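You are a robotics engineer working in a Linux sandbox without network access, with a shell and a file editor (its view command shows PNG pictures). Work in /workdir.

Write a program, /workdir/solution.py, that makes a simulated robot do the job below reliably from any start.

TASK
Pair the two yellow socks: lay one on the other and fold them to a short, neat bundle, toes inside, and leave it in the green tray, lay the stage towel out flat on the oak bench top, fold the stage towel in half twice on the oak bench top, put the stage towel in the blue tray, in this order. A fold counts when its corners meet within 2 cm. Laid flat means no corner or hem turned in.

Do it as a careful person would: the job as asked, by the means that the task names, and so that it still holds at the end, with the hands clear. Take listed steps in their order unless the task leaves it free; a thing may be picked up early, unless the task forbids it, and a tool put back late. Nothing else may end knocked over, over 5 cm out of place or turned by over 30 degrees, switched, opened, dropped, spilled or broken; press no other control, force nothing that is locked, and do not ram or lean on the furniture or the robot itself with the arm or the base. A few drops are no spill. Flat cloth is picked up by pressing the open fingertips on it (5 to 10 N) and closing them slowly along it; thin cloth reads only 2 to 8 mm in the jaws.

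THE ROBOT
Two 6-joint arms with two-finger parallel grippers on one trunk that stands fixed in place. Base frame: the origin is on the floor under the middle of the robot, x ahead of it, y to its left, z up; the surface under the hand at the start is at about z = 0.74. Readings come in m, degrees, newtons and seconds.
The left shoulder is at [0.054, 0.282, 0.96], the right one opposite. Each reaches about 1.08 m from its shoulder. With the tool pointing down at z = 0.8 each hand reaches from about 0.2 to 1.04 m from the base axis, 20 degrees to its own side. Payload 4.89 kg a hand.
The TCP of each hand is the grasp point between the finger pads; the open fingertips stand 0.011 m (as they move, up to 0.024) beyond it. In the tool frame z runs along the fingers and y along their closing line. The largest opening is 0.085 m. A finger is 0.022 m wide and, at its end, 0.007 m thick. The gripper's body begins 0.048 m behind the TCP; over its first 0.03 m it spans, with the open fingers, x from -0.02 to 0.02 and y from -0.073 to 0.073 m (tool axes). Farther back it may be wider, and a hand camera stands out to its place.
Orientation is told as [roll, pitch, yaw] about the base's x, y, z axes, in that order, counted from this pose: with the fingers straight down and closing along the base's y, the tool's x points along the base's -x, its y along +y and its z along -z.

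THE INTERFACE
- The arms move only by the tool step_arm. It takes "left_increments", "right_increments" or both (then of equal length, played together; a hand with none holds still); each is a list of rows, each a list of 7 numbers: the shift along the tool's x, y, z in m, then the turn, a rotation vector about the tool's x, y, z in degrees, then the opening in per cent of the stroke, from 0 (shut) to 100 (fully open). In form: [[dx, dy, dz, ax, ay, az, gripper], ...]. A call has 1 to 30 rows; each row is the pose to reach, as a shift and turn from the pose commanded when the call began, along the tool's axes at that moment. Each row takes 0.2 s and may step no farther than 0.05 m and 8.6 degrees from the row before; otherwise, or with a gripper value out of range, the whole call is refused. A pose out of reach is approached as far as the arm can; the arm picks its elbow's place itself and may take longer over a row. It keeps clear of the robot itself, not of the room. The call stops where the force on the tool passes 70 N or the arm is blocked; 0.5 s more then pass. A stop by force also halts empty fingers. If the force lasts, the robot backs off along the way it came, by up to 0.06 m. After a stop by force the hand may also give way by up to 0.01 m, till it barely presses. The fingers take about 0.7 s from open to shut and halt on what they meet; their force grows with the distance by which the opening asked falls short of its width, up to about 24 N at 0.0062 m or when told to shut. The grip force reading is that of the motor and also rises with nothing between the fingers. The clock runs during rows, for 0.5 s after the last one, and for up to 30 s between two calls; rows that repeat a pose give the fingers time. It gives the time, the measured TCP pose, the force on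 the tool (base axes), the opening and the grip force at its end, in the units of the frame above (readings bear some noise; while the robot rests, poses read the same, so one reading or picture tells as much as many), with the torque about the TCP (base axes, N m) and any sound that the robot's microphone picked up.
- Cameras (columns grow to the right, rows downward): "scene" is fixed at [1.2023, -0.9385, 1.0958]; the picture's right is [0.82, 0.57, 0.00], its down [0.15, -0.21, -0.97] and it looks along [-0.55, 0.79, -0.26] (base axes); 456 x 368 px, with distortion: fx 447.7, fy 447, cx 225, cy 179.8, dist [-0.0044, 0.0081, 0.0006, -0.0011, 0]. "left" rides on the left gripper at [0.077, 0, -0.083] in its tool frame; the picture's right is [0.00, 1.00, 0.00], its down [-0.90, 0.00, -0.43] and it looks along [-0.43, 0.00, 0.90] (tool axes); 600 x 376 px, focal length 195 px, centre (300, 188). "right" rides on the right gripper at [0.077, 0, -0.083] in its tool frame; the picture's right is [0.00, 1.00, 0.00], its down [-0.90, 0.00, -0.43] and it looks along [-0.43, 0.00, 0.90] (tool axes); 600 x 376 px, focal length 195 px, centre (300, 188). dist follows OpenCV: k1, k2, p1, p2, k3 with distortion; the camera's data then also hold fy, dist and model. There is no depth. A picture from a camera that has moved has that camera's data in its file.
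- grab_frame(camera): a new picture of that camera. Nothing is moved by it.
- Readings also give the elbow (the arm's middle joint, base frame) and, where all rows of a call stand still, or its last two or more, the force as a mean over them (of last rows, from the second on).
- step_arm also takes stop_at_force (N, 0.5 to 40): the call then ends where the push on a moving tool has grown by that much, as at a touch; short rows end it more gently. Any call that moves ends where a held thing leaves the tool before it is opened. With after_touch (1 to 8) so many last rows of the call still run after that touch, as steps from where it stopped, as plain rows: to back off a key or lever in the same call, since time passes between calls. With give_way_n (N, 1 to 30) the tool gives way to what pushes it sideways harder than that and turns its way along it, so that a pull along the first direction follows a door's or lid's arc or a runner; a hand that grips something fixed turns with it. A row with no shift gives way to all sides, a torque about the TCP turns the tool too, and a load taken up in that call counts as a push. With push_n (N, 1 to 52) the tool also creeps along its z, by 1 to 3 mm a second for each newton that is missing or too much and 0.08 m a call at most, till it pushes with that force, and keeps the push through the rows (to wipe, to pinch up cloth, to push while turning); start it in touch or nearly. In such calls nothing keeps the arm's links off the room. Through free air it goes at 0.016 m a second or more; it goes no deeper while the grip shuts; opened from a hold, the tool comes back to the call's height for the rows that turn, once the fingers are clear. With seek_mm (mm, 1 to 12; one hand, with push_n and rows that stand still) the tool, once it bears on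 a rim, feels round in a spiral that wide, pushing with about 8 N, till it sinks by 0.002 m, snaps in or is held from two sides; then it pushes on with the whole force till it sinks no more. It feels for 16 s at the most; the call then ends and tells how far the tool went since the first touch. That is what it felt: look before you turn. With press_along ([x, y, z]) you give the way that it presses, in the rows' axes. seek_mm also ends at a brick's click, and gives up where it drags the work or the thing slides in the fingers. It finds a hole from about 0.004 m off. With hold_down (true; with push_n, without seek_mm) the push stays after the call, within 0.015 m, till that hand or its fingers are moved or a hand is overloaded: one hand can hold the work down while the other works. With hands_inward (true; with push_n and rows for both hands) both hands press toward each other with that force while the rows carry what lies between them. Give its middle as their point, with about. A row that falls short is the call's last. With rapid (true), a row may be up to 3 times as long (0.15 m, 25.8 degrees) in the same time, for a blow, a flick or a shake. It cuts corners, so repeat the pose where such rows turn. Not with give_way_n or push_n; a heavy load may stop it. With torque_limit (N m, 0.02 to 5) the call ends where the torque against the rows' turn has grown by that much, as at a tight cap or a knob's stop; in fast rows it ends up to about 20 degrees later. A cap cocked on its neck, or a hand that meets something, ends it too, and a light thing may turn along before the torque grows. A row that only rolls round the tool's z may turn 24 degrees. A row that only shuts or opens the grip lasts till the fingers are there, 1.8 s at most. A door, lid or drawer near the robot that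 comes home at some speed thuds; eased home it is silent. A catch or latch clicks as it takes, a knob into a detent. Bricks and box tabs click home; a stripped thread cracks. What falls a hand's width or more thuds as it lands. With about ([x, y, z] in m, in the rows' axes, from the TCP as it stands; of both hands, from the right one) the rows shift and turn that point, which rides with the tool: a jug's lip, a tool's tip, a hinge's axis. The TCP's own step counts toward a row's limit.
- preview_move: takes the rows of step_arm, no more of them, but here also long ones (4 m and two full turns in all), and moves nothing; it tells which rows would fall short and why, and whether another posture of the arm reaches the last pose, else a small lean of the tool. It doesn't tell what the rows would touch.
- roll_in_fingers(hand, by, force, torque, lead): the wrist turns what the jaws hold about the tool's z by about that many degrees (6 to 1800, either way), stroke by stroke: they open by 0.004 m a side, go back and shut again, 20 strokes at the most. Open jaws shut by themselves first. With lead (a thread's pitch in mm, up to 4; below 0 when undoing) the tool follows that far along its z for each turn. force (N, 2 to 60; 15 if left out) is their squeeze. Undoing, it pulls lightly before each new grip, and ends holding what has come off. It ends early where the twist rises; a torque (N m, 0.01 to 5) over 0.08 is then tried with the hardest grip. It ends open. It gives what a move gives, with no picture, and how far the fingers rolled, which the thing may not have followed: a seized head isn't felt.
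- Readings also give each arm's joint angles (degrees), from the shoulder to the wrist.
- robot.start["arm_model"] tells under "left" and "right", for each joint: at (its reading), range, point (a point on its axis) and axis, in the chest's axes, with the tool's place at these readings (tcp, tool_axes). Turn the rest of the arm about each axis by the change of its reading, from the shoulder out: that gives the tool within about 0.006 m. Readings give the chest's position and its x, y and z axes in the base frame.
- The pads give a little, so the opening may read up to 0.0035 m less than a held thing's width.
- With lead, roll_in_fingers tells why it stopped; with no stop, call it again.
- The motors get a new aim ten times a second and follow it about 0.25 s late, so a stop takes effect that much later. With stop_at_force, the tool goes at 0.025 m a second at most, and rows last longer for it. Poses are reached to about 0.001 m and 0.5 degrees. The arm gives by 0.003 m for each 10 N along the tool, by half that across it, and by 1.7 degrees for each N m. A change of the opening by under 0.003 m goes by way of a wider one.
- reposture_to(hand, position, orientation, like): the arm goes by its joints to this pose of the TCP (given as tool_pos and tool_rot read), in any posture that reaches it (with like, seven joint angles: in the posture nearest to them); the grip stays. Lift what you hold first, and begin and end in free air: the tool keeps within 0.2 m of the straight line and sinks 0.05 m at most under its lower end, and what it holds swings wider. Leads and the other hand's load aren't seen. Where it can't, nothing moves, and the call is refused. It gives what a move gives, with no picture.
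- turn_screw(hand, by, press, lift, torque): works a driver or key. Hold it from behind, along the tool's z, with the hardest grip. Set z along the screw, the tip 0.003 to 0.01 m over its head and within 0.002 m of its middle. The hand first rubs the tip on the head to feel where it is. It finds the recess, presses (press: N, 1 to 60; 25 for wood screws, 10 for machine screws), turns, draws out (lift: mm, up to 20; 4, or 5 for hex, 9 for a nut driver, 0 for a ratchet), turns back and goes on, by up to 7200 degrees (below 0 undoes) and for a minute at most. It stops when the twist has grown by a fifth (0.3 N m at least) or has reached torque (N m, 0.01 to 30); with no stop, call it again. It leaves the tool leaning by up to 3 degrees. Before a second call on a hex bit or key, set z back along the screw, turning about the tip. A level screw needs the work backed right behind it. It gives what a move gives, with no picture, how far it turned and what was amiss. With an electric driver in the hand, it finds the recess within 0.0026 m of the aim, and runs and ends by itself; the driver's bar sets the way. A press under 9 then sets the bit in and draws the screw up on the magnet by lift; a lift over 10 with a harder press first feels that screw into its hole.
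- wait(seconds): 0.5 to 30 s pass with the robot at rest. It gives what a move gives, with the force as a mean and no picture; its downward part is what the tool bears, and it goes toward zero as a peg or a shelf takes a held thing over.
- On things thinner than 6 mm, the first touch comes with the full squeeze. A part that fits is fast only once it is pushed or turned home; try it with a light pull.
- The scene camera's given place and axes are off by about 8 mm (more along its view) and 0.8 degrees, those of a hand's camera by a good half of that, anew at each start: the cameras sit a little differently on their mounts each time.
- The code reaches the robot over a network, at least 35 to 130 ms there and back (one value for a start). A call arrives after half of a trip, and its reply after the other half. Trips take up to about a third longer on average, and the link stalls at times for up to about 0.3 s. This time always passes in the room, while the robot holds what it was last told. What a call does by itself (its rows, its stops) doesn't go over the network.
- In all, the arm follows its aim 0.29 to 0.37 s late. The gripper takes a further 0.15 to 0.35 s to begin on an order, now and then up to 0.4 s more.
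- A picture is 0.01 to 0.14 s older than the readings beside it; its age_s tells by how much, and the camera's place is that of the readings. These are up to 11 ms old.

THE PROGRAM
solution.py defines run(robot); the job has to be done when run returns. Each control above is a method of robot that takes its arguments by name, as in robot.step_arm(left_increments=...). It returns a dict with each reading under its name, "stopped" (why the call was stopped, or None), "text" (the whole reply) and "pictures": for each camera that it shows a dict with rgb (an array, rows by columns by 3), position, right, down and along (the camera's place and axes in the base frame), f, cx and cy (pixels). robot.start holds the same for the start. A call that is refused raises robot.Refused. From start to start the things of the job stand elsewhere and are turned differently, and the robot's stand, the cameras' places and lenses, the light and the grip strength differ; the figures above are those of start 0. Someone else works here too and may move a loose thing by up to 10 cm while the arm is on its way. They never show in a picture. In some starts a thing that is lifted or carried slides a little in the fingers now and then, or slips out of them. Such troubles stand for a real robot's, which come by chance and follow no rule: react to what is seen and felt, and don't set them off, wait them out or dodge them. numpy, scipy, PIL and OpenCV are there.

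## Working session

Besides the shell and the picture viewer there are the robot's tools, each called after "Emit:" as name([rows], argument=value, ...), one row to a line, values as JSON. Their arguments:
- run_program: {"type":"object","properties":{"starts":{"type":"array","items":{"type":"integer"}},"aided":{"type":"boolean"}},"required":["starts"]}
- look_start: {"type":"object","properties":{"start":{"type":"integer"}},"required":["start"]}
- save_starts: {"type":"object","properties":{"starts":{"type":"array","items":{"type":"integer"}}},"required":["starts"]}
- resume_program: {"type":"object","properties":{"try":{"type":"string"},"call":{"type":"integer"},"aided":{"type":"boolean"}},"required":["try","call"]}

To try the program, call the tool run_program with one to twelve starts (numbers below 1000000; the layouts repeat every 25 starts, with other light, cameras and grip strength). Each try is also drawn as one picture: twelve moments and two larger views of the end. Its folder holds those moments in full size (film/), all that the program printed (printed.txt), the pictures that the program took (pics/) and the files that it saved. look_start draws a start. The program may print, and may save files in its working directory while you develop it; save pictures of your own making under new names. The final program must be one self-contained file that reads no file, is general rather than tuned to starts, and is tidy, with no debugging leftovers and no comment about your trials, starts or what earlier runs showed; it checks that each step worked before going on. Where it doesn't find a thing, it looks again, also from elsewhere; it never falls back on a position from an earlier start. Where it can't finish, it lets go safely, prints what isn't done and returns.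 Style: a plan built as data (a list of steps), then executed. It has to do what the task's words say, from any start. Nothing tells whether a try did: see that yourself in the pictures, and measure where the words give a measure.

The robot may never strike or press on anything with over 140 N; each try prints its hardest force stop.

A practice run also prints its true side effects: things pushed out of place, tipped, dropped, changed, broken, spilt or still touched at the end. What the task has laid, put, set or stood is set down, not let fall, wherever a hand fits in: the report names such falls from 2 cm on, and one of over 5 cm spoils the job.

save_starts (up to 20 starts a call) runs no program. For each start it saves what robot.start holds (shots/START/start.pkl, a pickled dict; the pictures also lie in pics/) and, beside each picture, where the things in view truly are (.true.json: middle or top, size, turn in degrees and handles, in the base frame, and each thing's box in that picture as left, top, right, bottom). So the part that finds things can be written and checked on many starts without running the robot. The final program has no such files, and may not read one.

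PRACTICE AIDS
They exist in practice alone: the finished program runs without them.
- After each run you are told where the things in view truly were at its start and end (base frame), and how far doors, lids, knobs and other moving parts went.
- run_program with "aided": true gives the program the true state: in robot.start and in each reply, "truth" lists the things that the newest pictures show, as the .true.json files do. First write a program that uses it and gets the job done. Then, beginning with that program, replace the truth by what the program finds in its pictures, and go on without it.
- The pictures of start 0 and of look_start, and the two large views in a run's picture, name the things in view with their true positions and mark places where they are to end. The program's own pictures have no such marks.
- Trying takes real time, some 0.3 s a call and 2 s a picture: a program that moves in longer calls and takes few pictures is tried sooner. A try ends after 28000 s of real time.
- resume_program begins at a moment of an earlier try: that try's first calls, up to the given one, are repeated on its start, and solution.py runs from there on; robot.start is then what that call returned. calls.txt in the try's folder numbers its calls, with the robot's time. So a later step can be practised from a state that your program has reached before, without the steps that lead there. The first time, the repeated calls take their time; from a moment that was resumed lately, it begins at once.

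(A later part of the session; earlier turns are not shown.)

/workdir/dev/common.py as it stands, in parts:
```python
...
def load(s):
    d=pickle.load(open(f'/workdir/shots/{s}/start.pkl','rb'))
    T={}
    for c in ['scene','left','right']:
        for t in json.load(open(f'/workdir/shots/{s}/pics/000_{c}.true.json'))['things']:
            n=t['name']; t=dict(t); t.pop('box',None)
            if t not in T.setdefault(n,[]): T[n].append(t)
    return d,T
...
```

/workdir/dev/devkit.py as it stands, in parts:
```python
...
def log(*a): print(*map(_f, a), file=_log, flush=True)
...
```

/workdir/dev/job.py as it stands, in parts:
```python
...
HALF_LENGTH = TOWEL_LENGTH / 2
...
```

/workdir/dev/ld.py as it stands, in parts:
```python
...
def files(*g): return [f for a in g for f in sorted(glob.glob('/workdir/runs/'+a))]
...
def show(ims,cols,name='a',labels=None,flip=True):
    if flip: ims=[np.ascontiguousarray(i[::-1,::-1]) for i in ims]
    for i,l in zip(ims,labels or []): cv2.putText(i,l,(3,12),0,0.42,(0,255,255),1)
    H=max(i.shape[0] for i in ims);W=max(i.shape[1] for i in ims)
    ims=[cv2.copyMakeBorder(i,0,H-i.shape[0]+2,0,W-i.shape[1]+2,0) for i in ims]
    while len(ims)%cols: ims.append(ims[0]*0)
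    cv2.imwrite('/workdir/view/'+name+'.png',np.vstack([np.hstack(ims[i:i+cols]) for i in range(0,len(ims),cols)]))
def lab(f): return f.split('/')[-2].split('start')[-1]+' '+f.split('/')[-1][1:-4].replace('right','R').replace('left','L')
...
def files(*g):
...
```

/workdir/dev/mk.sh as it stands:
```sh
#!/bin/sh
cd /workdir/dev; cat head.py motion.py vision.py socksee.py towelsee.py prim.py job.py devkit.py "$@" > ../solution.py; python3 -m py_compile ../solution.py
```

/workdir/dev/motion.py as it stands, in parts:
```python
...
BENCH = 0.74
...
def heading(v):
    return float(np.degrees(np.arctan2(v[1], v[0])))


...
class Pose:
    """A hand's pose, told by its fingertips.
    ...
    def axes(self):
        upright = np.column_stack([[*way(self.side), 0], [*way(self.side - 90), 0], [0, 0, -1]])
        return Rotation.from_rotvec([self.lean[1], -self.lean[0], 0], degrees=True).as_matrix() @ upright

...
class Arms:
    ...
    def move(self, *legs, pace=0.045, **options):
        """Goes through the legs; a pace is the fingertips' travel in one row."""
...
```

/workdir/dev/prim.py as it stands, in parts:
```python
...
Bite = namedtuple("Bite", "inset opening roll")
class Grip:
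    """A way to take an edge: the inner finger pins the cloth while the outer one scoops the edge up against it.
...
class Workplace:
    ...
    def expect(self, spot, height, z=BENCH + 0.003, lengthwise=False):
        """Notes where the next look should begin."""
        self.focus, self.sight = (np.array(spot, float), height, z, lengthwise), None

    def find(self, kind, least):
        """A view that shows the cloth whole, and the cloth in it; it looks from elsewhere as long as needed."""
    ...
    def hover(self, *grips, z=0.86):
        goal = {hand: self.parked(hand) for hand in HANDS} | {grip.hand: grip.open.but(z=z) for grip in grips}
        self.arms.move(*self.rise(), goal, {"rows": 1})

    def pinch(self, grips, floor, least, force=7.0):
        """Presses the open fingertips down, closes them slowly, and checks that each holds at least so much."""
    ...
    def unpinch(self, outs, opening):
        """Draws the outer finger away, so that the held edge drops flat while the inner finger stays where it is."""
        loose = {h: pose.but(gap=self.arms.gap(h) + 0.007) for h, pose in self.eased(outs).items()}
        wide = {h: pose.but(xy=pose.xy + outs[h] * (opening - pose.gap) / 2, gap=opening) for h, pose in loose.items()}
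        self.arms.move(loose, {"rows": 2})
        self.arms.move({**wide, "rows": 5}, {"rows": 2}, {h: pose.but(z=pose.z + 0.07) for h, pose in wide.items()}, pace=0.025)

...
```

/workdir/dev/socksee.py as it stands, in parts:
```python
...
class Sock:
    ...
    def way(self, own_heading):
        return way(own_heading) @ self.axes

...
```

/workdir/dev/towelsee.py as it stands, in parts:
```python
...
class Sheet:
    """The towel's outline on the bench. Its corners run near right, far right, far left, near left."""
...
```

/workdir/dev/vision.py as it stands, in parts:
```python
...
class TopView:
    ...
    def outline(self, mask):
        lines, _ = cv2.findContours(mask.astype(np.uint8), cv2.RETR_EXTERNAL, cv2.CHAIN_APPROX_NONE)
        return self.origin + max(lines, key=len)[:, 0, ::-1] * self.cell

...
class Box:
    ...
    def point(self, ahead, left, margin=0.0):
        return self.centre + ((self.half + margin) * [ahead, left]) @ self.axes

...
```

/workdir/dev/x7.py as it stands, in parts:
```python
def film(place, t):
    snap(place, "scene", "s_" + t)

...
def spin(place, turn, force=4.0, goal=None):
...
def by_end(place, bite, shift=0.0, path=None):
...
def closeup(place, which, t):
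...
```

View /workdir/view/a.png

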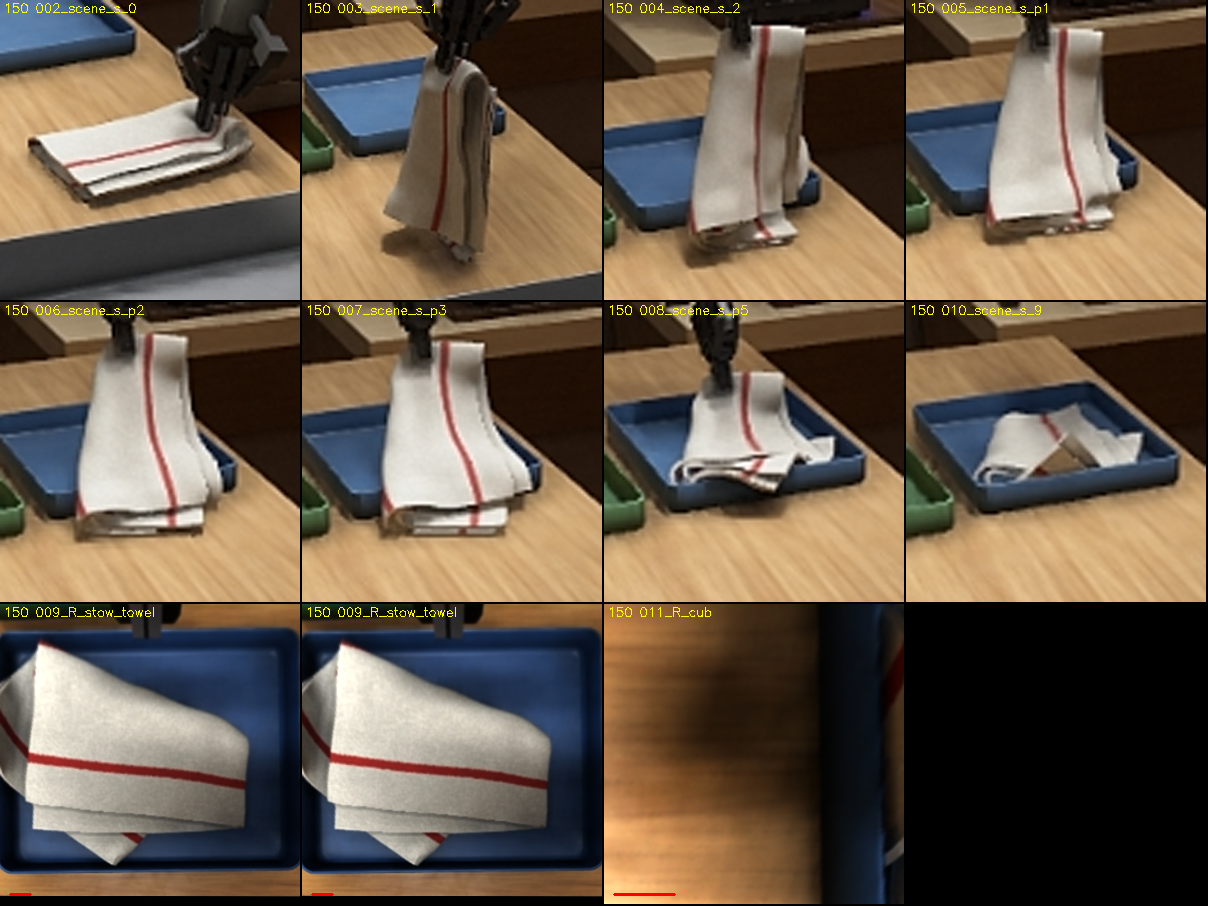

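```bash
cd /workdir/dev; grep -v "TRUE\|NOTE" ../runs/038_start150/log.txt | cut -c1-200 | head -30; echo; grep -v "TRUE\|NOTE" ../runs/037_start150/log.txt | cut -c1-200 | sed -n 12,40p; python3 - <<'EOF'
exec(open('/workdir/dev/ld.py').read())
ims=[];L=[]
for f in files('038_start150/v002*','038_start150/v003*','037_start150/v005*','037_start150/v007*'):
    p=pickle.load(open(f,'rb')); q=[t for t in p['truth'] if t['name']=='stage towel']
    P=np.array(q[0]['centre']); d=P-np.array(p['position']); z=d@np.array(p['along'])
    cx,cy=int(p['cx']+p['f']*(d@np.array(p['right']))/z),int(p['cy']+p['f']*(d@np.array(p['down']))/z); h=int(p['f']*.15/z)
    im=cv2.copyMakeBorder(np.ascontiguousarray(p['rgb'][...,::-1]),h,h,h,h,0)[cy:cy+2*h,cx:cx+2*h]
    ims.append(cv2.resize(im,(560,560),interpolation=cv2.INTER_CUBIC)[:450]); L.append(lab(f))
show(ims,2,'a',L,False)
EOF
```

```text
== stow_towel
[278.6 +5] n2   l: [0.734, 0.023, 0.97] s180 l[0.0, 0.0] e[-0.3, 1.2, 0.7] F[-0.1, 0.1, 0.0] gap 0.0 r: [0.55, -0.437, 1.05] s180 l[0.0, 0.0] e[0.1, 0.8, -0.2] F[0.9, -0.4, -0.3] gap 0.0
look 1 left stow_towel
find towel [0.71, 0.023] 0.33 area 0.035 cut 0.0
95.194 [13.943, 1.268]
[281.9 +4] n12   l: [0.55, 0.403, 1.05] s180 l[0.0, 0.0] e[3.8, 0.5, 1.5] F[0.0, -1.5, 0.1] gap 0.0 r: [0.608, -0.007, 0.86] s95 l[14.0, 1.0] e[-2.8, 1.7, 0.4] F[0.1, 0.1, -0.4] gap 55.6
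[283.4 +2] n4   r: [0.608, -0.007, 0.745] s95 l[14.0, 1.0] e[-3.2, -1.6, 0.8] F[-1.2, -0.7, 0.6] gap 55.6
[286.2 +12] n11 {'push_n': 7.0}  r: [0.628, -0.006, 0.745] s95 l[14.0, 1.0] e[-3.1, -1.0, 5.5] F[-0.7, 1.0, 9.1] gap 8.0
[287.3 +4] n2   r: [0.628, -0.006, 0.757] s95 l[14.0, 1.0] e[-3.4, -2.2, -1.9] F[-0.9, 0.3, 2.0] gap 7.4
look 2 scene s_0
[291.4 +15] n17   r: [0.787, 0.009, 0.955] s95 l[15.0, 1.0] e[-2.3, 0.9, -1.8] F[0.0, 0.1, -0.3] gap 6.4
look 3 scene s_1
[295.4 +13] n16   r: [0.708, -0.252, 0.955] s180 l[-0.0, 15.0] e[-1.8, 0.2, 2.5] F[-0.4, -0.0, -0.6] gap 5.4
look 4 scene s_2
[296.5 +4] n2   r: [0.708, -0.261, 0.935] s180 l[-0.0, 15.0] e[-1.0, 0.5, 0.7] F[0.6, 0.2, -0.5] gap 5.4
[297.7 +3] n3   r: [0.708, -0.312, 0.915] s180 l[-0.0, 15.0] e[-0.8, -0.0, 1.4] F[-0.1, 0.6, -0.4] gap 5.4
look 5 scene s_p1
[299.1 +5] n3   r: [0.708, -0.356, 0.895] s180 l[-0.0, 15.0] e[-2.3, -2.4, 2.2] F[-1.2, 0.3, 0.3] gap 5.4
look 6 scene s_p2
[300.2 +4] n2   r: [0.708, -0.381, 0.88] s180 l[-0.0, 15.0] e[0.3, -1.1, 2.0] F[0.5, 0.0, -0.7] gap 5.4
look 7 scene s_p3
[301.6 +5] n3   r: [0.708, -0.428, 0.844] s180 l[-0.0, 15.0] e[-1.4, -1.2, 1.3] F[0.5, -0.6, -0.5] gap 5.4
[302.8 +4] n3   r: [0.708, -0.47, 0.804] s180 l[-0.0, 15.0] e[-1.7, 0.5, 1.6] F[-0.6, -0.4, -0.6] gap 5.4
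look 8 scene s_p5
[304.1 +6] n3   r: [0.708, -0.503, 0.764] s180 l[-0.0, 15.0] e[0.6, -0.2, 2.6] F[-0.1, 1.1, 0.5] gap 5.4
[305.4 +4] n3   r: [0.708, -0.503, 0.764] s180 l[-0.0, 15.0] e[-0.4, 0.3, 1.8] F[0.1, 0.0, -0.0] gap 12.2
[308.1 +5] n10   r: [0.708, -0.525, 0.834] s180 l[-0.0, 15.0] e[0.0, -3.4, 1.5] F[0.4, 0.1, -0.7] gap 56.8
[309.7 +2] n5   l: [0.55, 0.403, 1.05] s180 l[0.0, 0.0] e[3.6, 1.1, 1.4] F[1.1, 0.4, -0.5] gap 0.0 r: [0.74, -0.434, 0.92] s180 l[0.0, 0.0] e[-0.2, -1.2, -0.7] F[0.6, -0.1, 1.1] gap 0.2
look 9 right stow_towel
find towel [0.708, -0.434] 0.28 area 0.04 cut 0.0

[294.0 +4] n3   r: [0.709, -0.001, 0.86] s180 l[0.0, 0.0] e[-2.2, -0.3, -0.3] F[-0.4, 0.0, 0.5] gap 85.4
[296.1 +2] n4   l: [0.55, 0.403, 1.05] s180 l[0.0, 0.0] e[-0.7, -0.1, -1.9] F[0.2, 0.6, 0.1] gap 0.0 r: [0.738, -0.001, 0.94] s180 l[0.0, 0.0] e[-4.8, 0.5, -1.1] F[-0.7, 0.6, -0.4] gap 0.0
look 4 right stow_towel
find towel [0.709, -0.001] 0.3 area 0.034 cut 0.0
175.347 [1.136, 13.954]
[297.6 +3] n4   l: [0.55, 0.403, 1.05] s180 l[0.0, 0.0] e[-0.6, -0.6, -2.0] F[-0.6, -0.2, 0.1] gap 0.0 r: [0.695, -0.095, 0.86] s175 l[1.0, 14.0] e[-0.0, 3.1, 1.1] F[0.2, -0.3, -0.3] gap 55.3
[299.1 +3] n4   r: [0.695, -0.095, 0.745] s175 l[1.0, 14.0] e[-0.6, 0.7, -0.1] F[0.1, -0.9, -0.3] gap 55.3
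[302.5 +14] n11 {'push_n': 7.0}  r: [0.697, -0.075, 0.745] s175 l[1.0, 14.0] e[1.0, 0.7, 3.1] F[-0.3, -2.8, 8.6] gap 9.6
[303.5 +5] n2   r: [0.697, -0.075, 0.757] s175 l[1.0, 14.0] e[0.3, 2.0, -1.0] F[0.9, -0.3, 0.2] gap 8.8
look 5 scene s_0
[305.1 +18] n4   r: [0.7, -0.039, 0.805] s175 l[1.0, 14.0] e[1.9, 0.5, -0.5] F[0.4, -0.1, 0.0] gap 8.8
look 6 right stow_towel
peel right 0 110
look 7 scene s_1
[308.2 +15] n11   r: [0.708, -0.252, 0.815] s180 l[0.0, 25.0] e[-0.2, -1.0, 0.4] F[0.8, 0.0, 0.4] gap 8.8
[309.7 +5] n4   r: [0.708, -0.322, 0.825] s180 l[0.0, 25.0] e[0.5, 0.6, 0.6] F[-0.5, 0.6, -0.4] gap 8.8
look 8 scene s_p1
[311.0 +5] n3   r: [0.708, -0.362, 0.815] s180 l[0.0, 25.0] e[-0.1, 0.3, 0.2] F[-1.0, 0.9, 0.2] gap 8.8
[312.3 +4] n3   r: [0.708, -0.401, 0.79] s180 l[0.0, 25.0] e[-1.4, 0.5, 0.7] F[0.4, -0.3, -0.6] gap 8.8
look 9 scene s_p3
[313.6 +7] n3   r: [0.708, -0.442, 0.77] s180 l[0.0, 20.0] e[-1.6, 0.6, -0.1] F[-0.3, 0.3, -0.3] gap 8.7
look 10 scene s_p4
[315.1 +8] n4   r: [0.708, -0.503, 0.764] s180 l[0.0, 12.0] e[-1.8, 0.4, 0.2] F[-0.2, -0.2, 0.2] gap 8.7
[316.4 +5] n3   r: [0.708, -0.503, 0.764] s180 l[0.0, 12.0] e[-0.8, 0.4, -0.8] F[-0.1, -0.2, -0.2] gap 15.8
[319.0 +5] n10   r: [0.708, -0.524, 0.834] s180 l[0.0, 12.0] e[-1.4, -0.8, -0.6] F[-0.1, 0.3, -0.2] gap 56.6
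[320.7 +2] n5   l: [0.55, 0.403, 1.05] s180 l[0.0, 0.0] e[-0.9, -0.1, -1.9] F[-0.4, -0.9, 0.4] gap 0.0 r: [0.74, -0.434, 0.92] s180 l[0.0, 0.0] e[-1.2, -0.7, 1.5] F[0.2, 0.7, -0.2] gap 0.0
look 11 right stow_towel
find towel [0.708, -0.434] 0.28 area 0.036 cut 0.0
look 12 scene s_9
```

View /workdir/view/a.png

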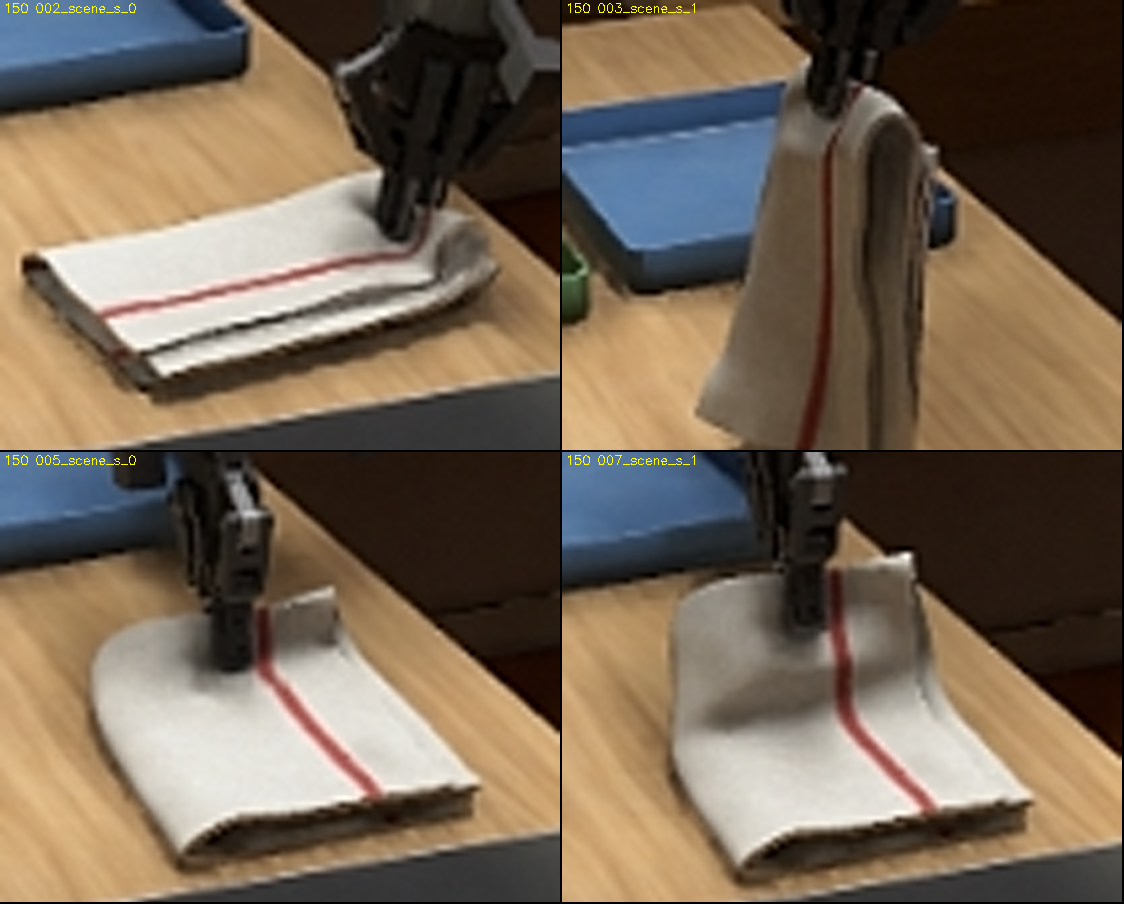

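```bash
cd /workdir/dev; python3 ev.py 033_start150; grep -v "TRUE\|NOTE" ../runs/033_start150/log.txt | cut -c1-160 | grep " r: " | sed 's/l: .*gap [0-9.]* r:/r:/'
```

```text
[278.6 +930] n2   r: [0.55, -0.437, 1.05] s180 l[0.0, 0.0] e[0.1, 0.8, -0.2
[281.6 +4] n11   r: [0.715, -0.071, 0.86] s185 l[-2.0, 20.0] e[-3.1, 1.4, 1.0
[283.0 +2] n4   r: [0.715, -0.071, 0.745] s185 l[-2.0, 20.0] e[-3.0, 2.7, 2.6] F[-1.2, -0.7, 0.6] gap 60.1
[285.9 +12] n11 {'push_n': 7.0}  r: [0.713, -0.05, 0.745] s185 l[-2.0, 20.0] e[-2.4, 3.2, 3.1] F[1.0, -3.2, 9.2] gap 12.2
[286.9 +6] n2   r: [0.713, -0.05, 0.757] s185 l[-2.0, 20.0] e[-3.7, 5.0, -1.1] F[0.6, 1.1, 1.9] gap 10.3
[289.9 +13] n11   r: [0.706, 0.027, 0.92] s185 l[0.0, 0.0] e[-2.7, 1.5, -1.3] F[0.3, 0.6, -0.7] gap 10.3
[294.5 +17] n19   r: [0.555, -0.434, 0.92] s270 l[0.0, 0.0] e[-1.4, 0.2, -0.5] F[-0.1, -0.5, -0.6] gap 9.9
[295.8 +5] n3   r: [0.565, -0.434, 0.875] s270 l[0.0, 0.0] e[1.5, -1.6, -0.9] F[0.2, 0.1, -0.4] gap 9.9
[297.3 +4] n4   r: [0.626, -0.434, 0.841] s270 l[0.0, 0.0] e[1.2, 0.8, -3.0] F[-0.2, -0.1, -1.1] gap 9.9
[299.0 +7] n5   r: [0.711, -0.434, 0.795] s270 l[0.0, 0.0] e[1.2, 0.6, -3.6] F[-1.1, 0.7, -0.7] gap 9.9
[300.1 +5] n2   r: [0.735, -0.434, 0.764] s270 l[0.0, 0.0] e[2.1, 0.9, -1.1] F[-2.1, 0.9, 3.8] gap 9.9
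[302.1 +8] n3   r: [0.735, -0.434, 0.765] s270 l[0.0, 0.0] e[1.9, 0.2, -2.3] F[0.2, -0.0, 0.9] gap 17.0
[304.7 +6] n10   r: [0.754, -0.434, 0.835] s270 l[0.0, 0.0] e[-0.7, 0.9, -2.5] F[0.6, 0.3, -0.3] gap 54.6
[307.9 +2] n13   r: [0.74, -0.434, 0.92] s180 l[0.0, 0.0] e[0.9, -1.2, -1.0] 
```

View /workdir/view/a.png

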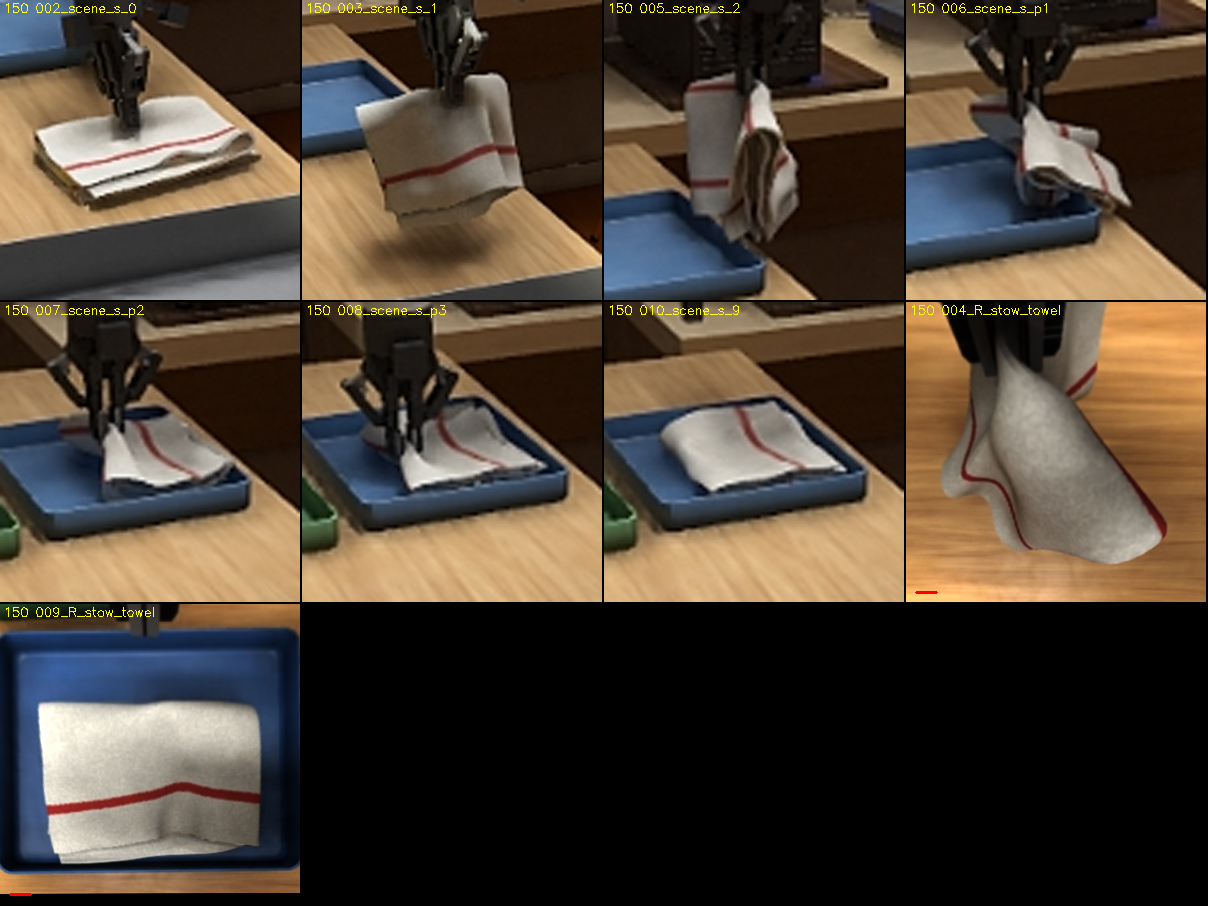

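```bash
cd /workdir/dev; cat >> x7.py <<'EOF'

def by_crease3(place, bite, shift=0.0, carry=10, path=None, high=0.175):
    arms = place.arms
    top, cloth = place.find("towel", 0.012)
    sheet, heart = Sheet(top, cloth), top.grid[cloth].mean(axis=0)
    own = (sheet.outline - heart) @ sheet.axes.T
    edge = sheet.outline[np.where(np.abs(own[:, 0] - shift) < 0.003, -own[:, 1], -1).argmax()]
    grip = Grip("right", edge, -sheet.axes[1], bite, -1); log(grip.open.side, grip.open.lean)
    tray = place.boxes["blue"]
    place.hover(grip)
    place.pinch([grip], BENCH + 0.002, 0.003)
    film(place, "0")
    first, inward = heading(grip.out), tray.axes[0]
    last = heading(inward)
    def held(xy, height, turn, back=carry):
        return {"right": Pose(xy, BENCH + height, grip.shut.side + turn - first, -way(turn) * back)}
    arms.move(*[held(grip.shut.xy - grip.out * b, z, first) for b, z in ((0.015, 0.05), (0.045, 0.09), (0.07, 0.13), (0.075, high))], pace=0.02)
    film(place, "1")
    wall, end = tray.point(-1, 0) + tray.axes[1] * shift, tray.half[0] + 0.088 - bite.inset
    arms.move(held(wall - inward * 0.03, high, last), {"rows": 2}, pace=0.025)
    film(place, "2")
    path = path or ((-0.02, 0.135), (0.03, 0.12), (0.06, 0.105), (0.1, 0.075), (0.13, 0.045), (end, 0.022))
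    for i, (depth, height) in enumerate(path):
        arms.move(held(wall + inward * depth, height, last, carry if i < len(path) - 1 else min(carry, 14)), pace=0.02)
        if i in (1, 2, 3, 5): film(place, "p%d" % i)
    place.unpinch({"right": inward}, bite.inset + 0.01)
    place.expect(tray.centre, 0.28, BENCH + 0.019); place.find("towel", 0.012); film(place, "9")
EOF
cat > xp.py <<'EOF'

def experiment(place):
    by_crease3(place, Bite(0.05, 0.068, 14), 0.018, 25)
    closeup(place, 3, "b")
EOF
./mk.sh xs.py x7.py xp.py
```

```text
(no output)
```

Emit:
resume_program(try="032_start150", call=131, aided=true)

```text
start 150: the program ran to its end; ended at 314 s after 28 calls; force stops 0; side effects: none; picture: runs/039_start150/film.png
truly, at the start (base frame, m): green tray inside top [0.943, -0.358, 0.744], turned -87.0 degrees; yellow sock middle [0.729, 0.008, 0.742]; yellow sock middle [0.891, 0.009, 0.743]; stage towel middle [0.809, 0.403, 0.768]; oak bench top top [0.949, -0.15, 0.74], turned -90.0 degrees; blue tray inside top [0.711, -0.434, 0.744], turned -89.0 degrees; blue tray middle [0.711, -0.434, 0.757], turned -89.0 degrees; grey basket middle [0.832, 0.406, 0.775], turned -94.0 degrees
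truly, at the end (base frame, m): green tray inside top [0.943, -0.358, 0.744], turned -87.0 degrees; yellow sock middle [0.945, -0.366, 0.76]; yellow sock middle [0.95, -0.366, 0.76]; stage towel middle [0.698, -0.423, 0.761]; oak bench top top [0.949, -0.15, 0.74], turned -90.0 degrees; blue tray inside top [0.711, -0.434, 0.744], turned -89.0 degrees; blue tray middle [0.711, -0.434, 0.757], turned -89.0 degrees; green tray middle [0.943, -0.358, 0.757], turned -87.0 degrees; grey basket middle [0.83, 0.406, 0.775], turned -94.0 degrees
```

```bash
cd /workdir/dev; python3 ev.py 039_start150; grep -o "gap [0-9.]*$" ../runs/039_start150/log.txt | tr '\n' ' '
```

```text
gap 0.0 gap 68.5 gap 68.5 gap 10.9 gap 10.0 gap 9.7 gap 9.7 gap 9.7 gap 9.7 gap 9.7 gap 9.7 gap 9.7 gap 9.7 gap 17.1 gap 60.0 gap 0.1 gap 0.1 
```

View /workdir/view/a.png

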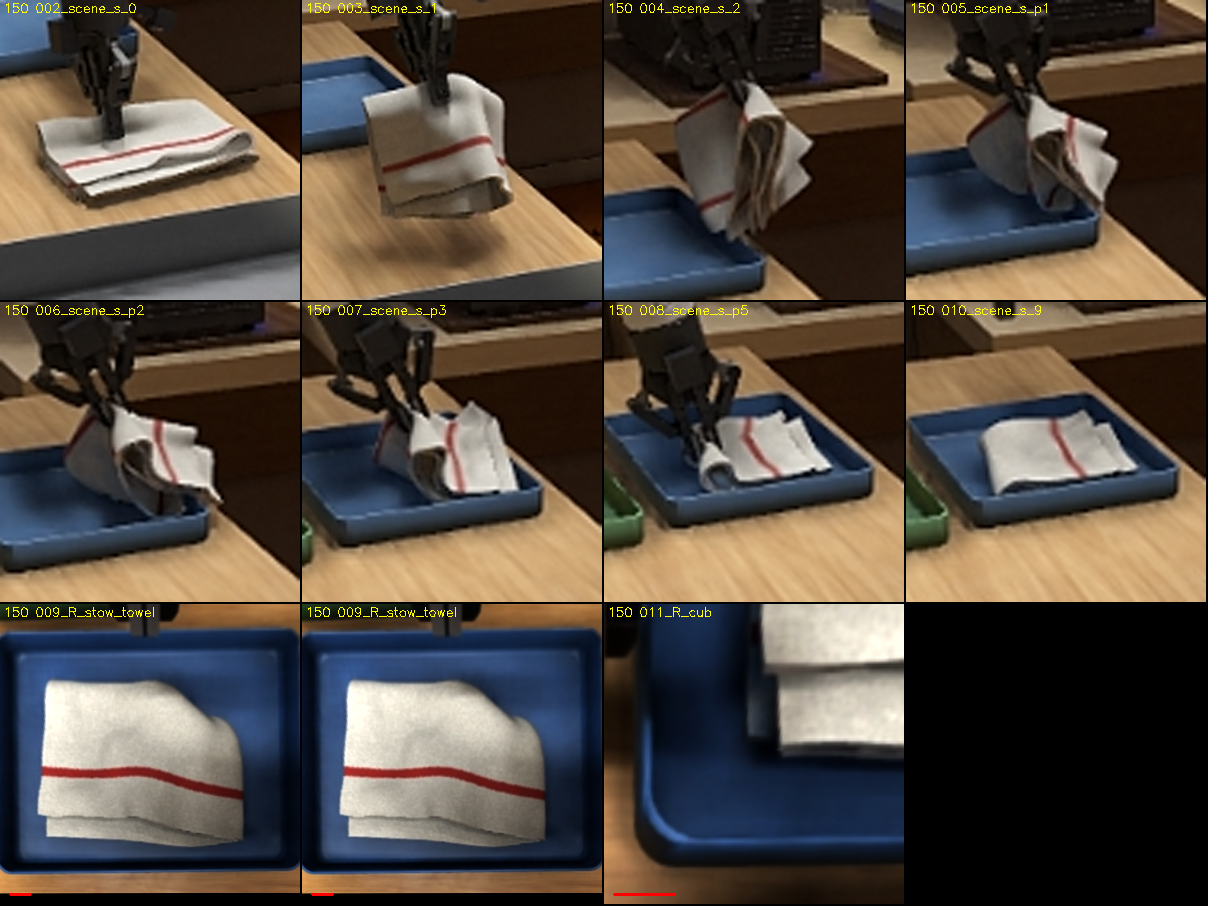

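```bash
cd /workdir/dev; cat > xp.py <<'EOF'

def experiment(place):
    spin(place, 90)
    end = place.boxes["blue"].half[1] + HALF_LENGTH / 2 - 0.05
    by_end(place, Bite(0.05, 0.066, 13), -0.01, path=((-0.04, 0.1, 20), (0.03, 0.135, 20), (0.085, 0.14, 20), (0.105, 0.124, 20), (0.14, 0.09, 20), (0.177, 0.054, 18), (end, 0.024, 12)))
    closeup(place, 3, "b")
EOF
./mk.sh xs.py x7.py xp.py
```

```text
(no output)
```

Emit:
resume_program(try="032_start150", call=131, aided=true)

```text
start 150: the program ran to its end; ended at 319 s after 33 calls; force stops 0; side effects: none; picture: runs/040_start150/film.png
truly, at the start (base frame, m): green tray inside top [0.943, -0.358, 0.744], turned -87.0 degrees; yellow sock middle [0.729, 0.008, 0.742]; yellow sock middle [0.891, 0.009, 0.743]; stage towel middle [0.809, 0.403, 0.768]; oak bench top top [0.949, -0.15, 0.74], turned -90.0 degrees; blue tray inside top [0.711, -0.434, 0.744], turned -89.0 degrees; blue tray middle [0.711, -0.434, 0.757], turned -89.0 degrees; grey basket middle [0.832, 0.406, 0.775], turned -94.0 degrees
truly, at the end (base frame, m): green tray inside top [0.943, -0.358, 0.744], turned -87.0 degrees; yellow sock middle [0.945, -0.366, 0.76]; yellow sock middle [0.95, -0.366, 0.76]; stage towel middle [0.709, -0.421, 0.757]; oak bench top top [0.949, -0.15, 0.74], turned -90.0 degrees; blue tray inside top [0.711, -0.434, 0.744], turned -89.0 degrees; blue tray middle [0.711, -0.434, 0.757], turned -89.0 degrees; green tray middle [0.943, -0.358, 0.757], turned -87.0 degrees; grey basket middle [0.83, 0.406, 0.775], turned -94.0 degrees
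```

```bash
cd /workdir/dev; cat > xp.py <<'EOF'

def experiment(place):
    spin(place, -90)
    end = place.boxes["blue"].half[1] + HALF_LENGTH / 2 - 0.05
    by_end(place, Bite(0.05, 0.066, 13), 0.012, path=((-0.04, 0.1, 20), (0.03, 0.135, 20), (0.085, 0.14, 20), (0.105, 0.124, 20), (0.14, 0.09, 20), (0.177, 0.054, 18), (end, 0.024, 12)))
    closeup(place, 1, "b")
EOF
./mk.sh xs.py x7.py xp.py
```

```text
(no output)
```

Emit:
resume_program(try="032_start150", call=131, aided=true)

```text
start 150: the program ran to its end; ended at 320 s after 33 calls; force stops 0; side effects: none; picture: runs/041_start150/film.png
truly, at the start (base frame, m): green tray inside top [0.943, -0.358, 0.744], turned -87.0 degrees; yellow sock middle [0.729, 0.008, 0.742]; yellow sock middle [0.891, 0.009, 0.743]; stage towel middle [0.809, 0.403, 0.768]; oak bench top top [0.949, -0.15, 0.74], turned -90.0 degrees; blue tray inside top [0.711, -0.434, 0.744], turned -89.0 degrees; blue tray middle [0.711, -0.434, 0.757], turned -89.0 degrees; grey basket middle [0.832, 0.406, 0.775], turned -94.0 degrees
truly, at the end (base frame, m): green tray inside top [0.943, -0.358, 0.744], turned -87.0 degrees; yellow sock middle [0.945, -0.366, 0.76]; yellow sock middle [0.95, -0.366, 0.76]; stage towel middle [0.719, -0.426, 0.756]; oak bench top top [0.949, -0.15, 0.74], turned -90.0 degrees; blue tray inside top [0.711, -0.434, 0.744], turned -89.0 degrees; blue tray middle [0.711, -0.434, 0.757], turned -89.0 degrees; green tray middle [0.943, -0.358, 0.757], turned -87.0 degrees; cassette case middle [1.263, -0.655, 0.765], turned -93.0 degrees; cassette case middle [1.265, -0.651, 0.748], turned -84.0 degrees; grey basket middle [0.83, 0.406, 0.775], turned -94.0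 degrees; cassette case middle [1.26, -0.811, 0.748], turned -102.0 degrees
```

```bash
cd /workdir/dev; python3 ev.py 040_start150; cp ../view/a.png ../view/b.png; python3 ev.py 041_start150; for r in 040 041; do grep -o "gap [0-9.]*$" ../runs/${r}_start150/log.txt | tr '\n' ' '; echo; done
```

```text
gap 0.0 gap 85.2 gap 85.2 gap 85.2 gap 0.1 gap 66.9 gap 66.9 gap 11.1 gap 9.8 gap 9.5 gap 9.5 gap 9.5 gap 9.5 gap 9.5 gap 9.5 gap 9.5 gap 9.5 gap 16.8 gap 66.9 gap 0.0 gap 0.0 
gap 0.0 gap 85.2 gap 85.5 gap 85.2 gap 0.0 gap 66.4 gap 66.4 gap 11.2 gap 10.1 gap 9.2 gap 9.2 gap 9.2 gap 9.2 gap 9.2 gap 9.2 gap 9.2 gap 9.2 gap 16.1 gap 67.6 gap 0.0 gap 0.0 
```

View /workdir/view/b.png

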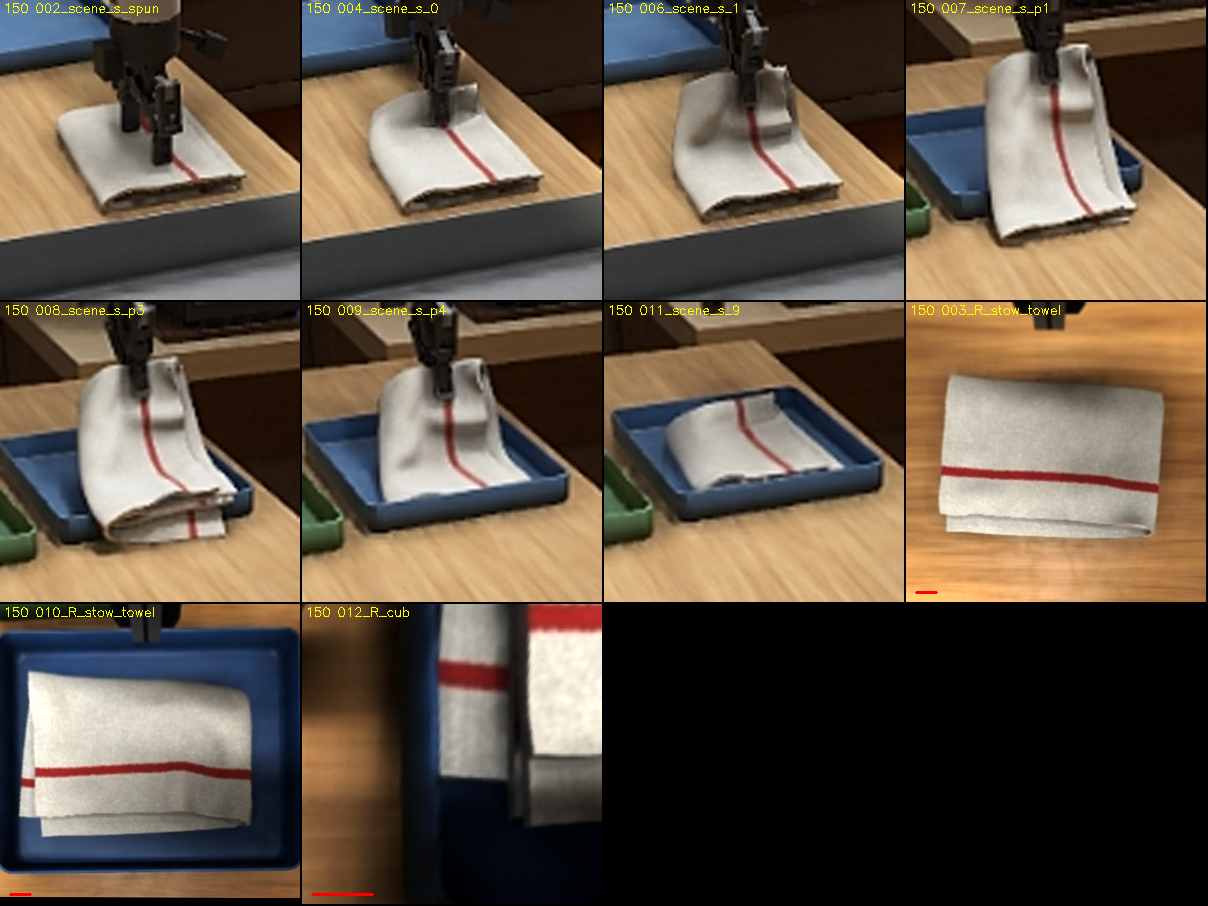

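View /workdir/view/a.png

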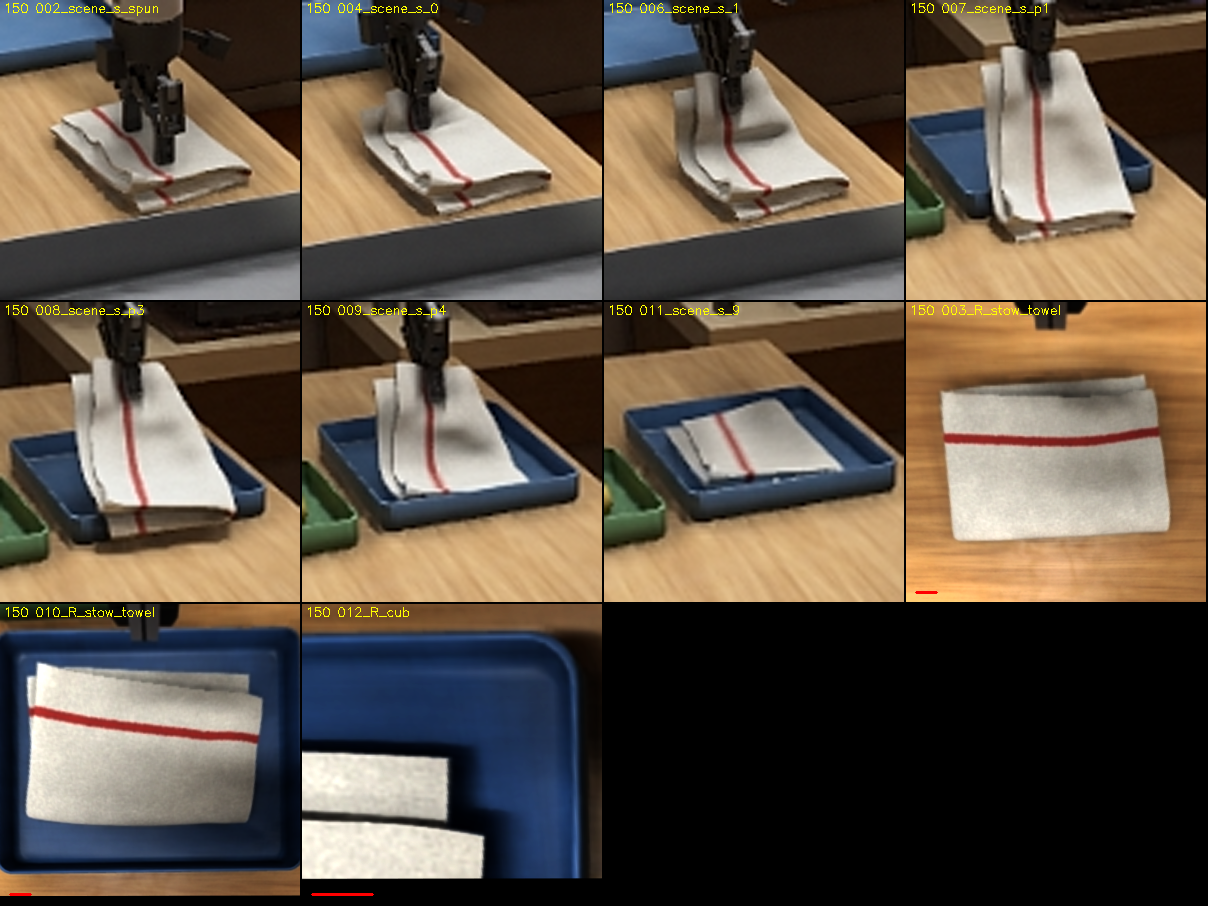

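```bash
cd /workdir/dev; for d in ../runs/032_start*; do echo -n "${d##*start} "; sed -n '/== stow_towel/,$p' $d/log.txt | grep -A7 push_n | grep -o "r: .*" | sed 's/.* l\[\([^]]*\)\].*gap/\1:/' | tr '\n' ' '; echo; done; grep -h "RESULT" ../runs/032_start*/log.txt | sort -s -k2,2
```

```text
150 -19.0, 14.0: 7.1 -19.0, 14.0: 6.9 -20.0, 14.0: 6.9 16.0, 15.0: 6.9 16.0, 10.0: 6.5 
151 -18.0, 11.0: 8.0 -18.0, 11.0: 8.0 -18.0, 11.0: 8.0 12.0, 14.0: 7.7 11.0, 9.0: 6.7 
153 -19.0, 15.0: 8.5 -19.0, 15.0: 8.5 -19.0, 15.0: 8.5 17.0, 14.0: 7.6 17.0, 9.0: 7.6 
154 -21.0, 10.0: 10.1 -21.0, 10.0: 9.8 -21.0, 10.0: 9.8 9.0, 15.0: 7.5 9.0, 10.0: 7.5 
157 -21.0, 0.0: 18.8 -21.0, 0.0: 18.4 -21.0, 0.0: 14.1 -1.0, 15.0: 12.7 -1.0, 10.0: 11.9 
158 -20.0, 28.0: 13.0 -20.0, 28.0: 12.5 -20.0, 27.0: 12.5 29.0, 15.0: 6.9 29.0, 10.0: 6.9 
163 -19.0, 21.0: 14.2 -19.0, 21.0: 14.1 -19.0, 20.0: 14.1 21.0, 15.0: 7.2 21.0, 10.0: 7.2 
165 -21.0, -1.0: 8.9 -21.0, -1.0: 8.3 -21.0, -1.0: 8.3 -1.0, 15.0: 7.2 -0.0, 10.0: 7.2 
169 -20.0, 17.0: 7.4 -20.0, 17.0: 7.4 -20.0, 17.0: 7.5 19.0, 15.0: 6.4 19.0, 10.0: 6.4 
170 -21.0, 3.0: 8.3 -21.0, 3.0: 7.8 -21.0, 3.0: 7.8 4.0, 15.0: 7.5 4.0, 10.0: 7.5 
171 -18.0, 6.0: 9.1 -18.0, 6.0: 8.0 -18.0, 5.0: 8.0 6.0, 15.0: 7.7 6.0, 10.0: 7.7 
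174 -19.0, 28.0: 10.4 -19.0, 28.0: 9.7 -19.0, 28.0: 9.1 28.0, 14.0: 8.3 28.0, 9.0: 8.3 
RESULT 1 {'left': [0.018, -0.006, 0.01], 'right': [0.018, -0.001, -0.004]}
RESULT 1 {'left': [0.015, -0.004, 0.006], 'right': [0.014, 0.004, -0.001]}
RESULT 1 {'left': [0.017, -0.004, 0.016], 'right': [0.014, 0.005, -0.003]}
RESULT 1 {'left': [0.017, -0.002, 0.008], 'right': [0.019, -0.002, -0.002]}
RESULT 1 {'left': [0.02, -0.0, 0.008], 'right': [0.014, 0.001, -0.002]}
RESULT 1 {'left': [0.014, -0.001, 0.006], 'right': [0.014, 0.0, -0.0]}
RESULT 1 {'left': [0.015, -0.002, 0.008], 'right': [0.016, -0.002, -0.001]}
RESULT 1 {'left': [0.014, -0.004, 0.012], 'right': [0.014, 0.001, -0.002]}
RESULT 1 {'left': [0.014, -0.002, 0.008], 'right': [0.014, -0.002, -0.003]}
RESULT 1 {'left': [0.016, -0.002, 0.006], 'right': [0.014, -0.004, -0.002]}
RESULT 1 {'left': [0.015, -0.002, 0.004], 'right': [0.014, 0.002, -0.001]}
RESULT 1 {'left': [0.014, -0.01, 0.008], 'right': [0.014, 0.005, 0.0]}
RESULT 2 {'left': [0.037, -0.004, 0.003], 'right': [0.016, 0.009, 0.001]}
RESULT 2 {'left': [0.033, 0.0, 0.008], 'right': [0.024, 0.004, 0.01]}
RESULT 2 {'left': [0.034, -0.002, 0.001], 'right': [0.015, 0.002, 0.009]}
RESULT 2 {'left': [0.032, -0.012, 0.005], 'right': [0.019, 0.009, 0.004]}
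RESULT 2 {'left': [0.033, -0.014, 0.004], 'right': [0.017, 0.002, 0.004]}
RESULT 2 {'left': [0.033, -0.002, 0.002], 'right': [0.026, -0.002, 0.007]}
RESULT 2 {'left': [0.034, -0.018, 0.003], 'right': [0.025, -0.003, 0.005]}
RESULT 2 {'left': [0.033, -0.02, -0.007], 'right': [0.019, 0.004, 0.006]}
RESULT 2 {'left': [0.037, -0.012, 0.005], 'right': [0.018, 0.01, 0.007]}
RESULT 2 {'left': [0.032, -0.013, 0.004], 'right': [0.017, 0.002, 0.009]}
RESULT 2 {'left': [0.033, -0.005, 0.003], 'right': [0.022, -0.002, 0.004]}
RESULT 2 {'left': [0.03, -0.011, 0.005], 'right': [0.026, 0.011, -0.001]}
```

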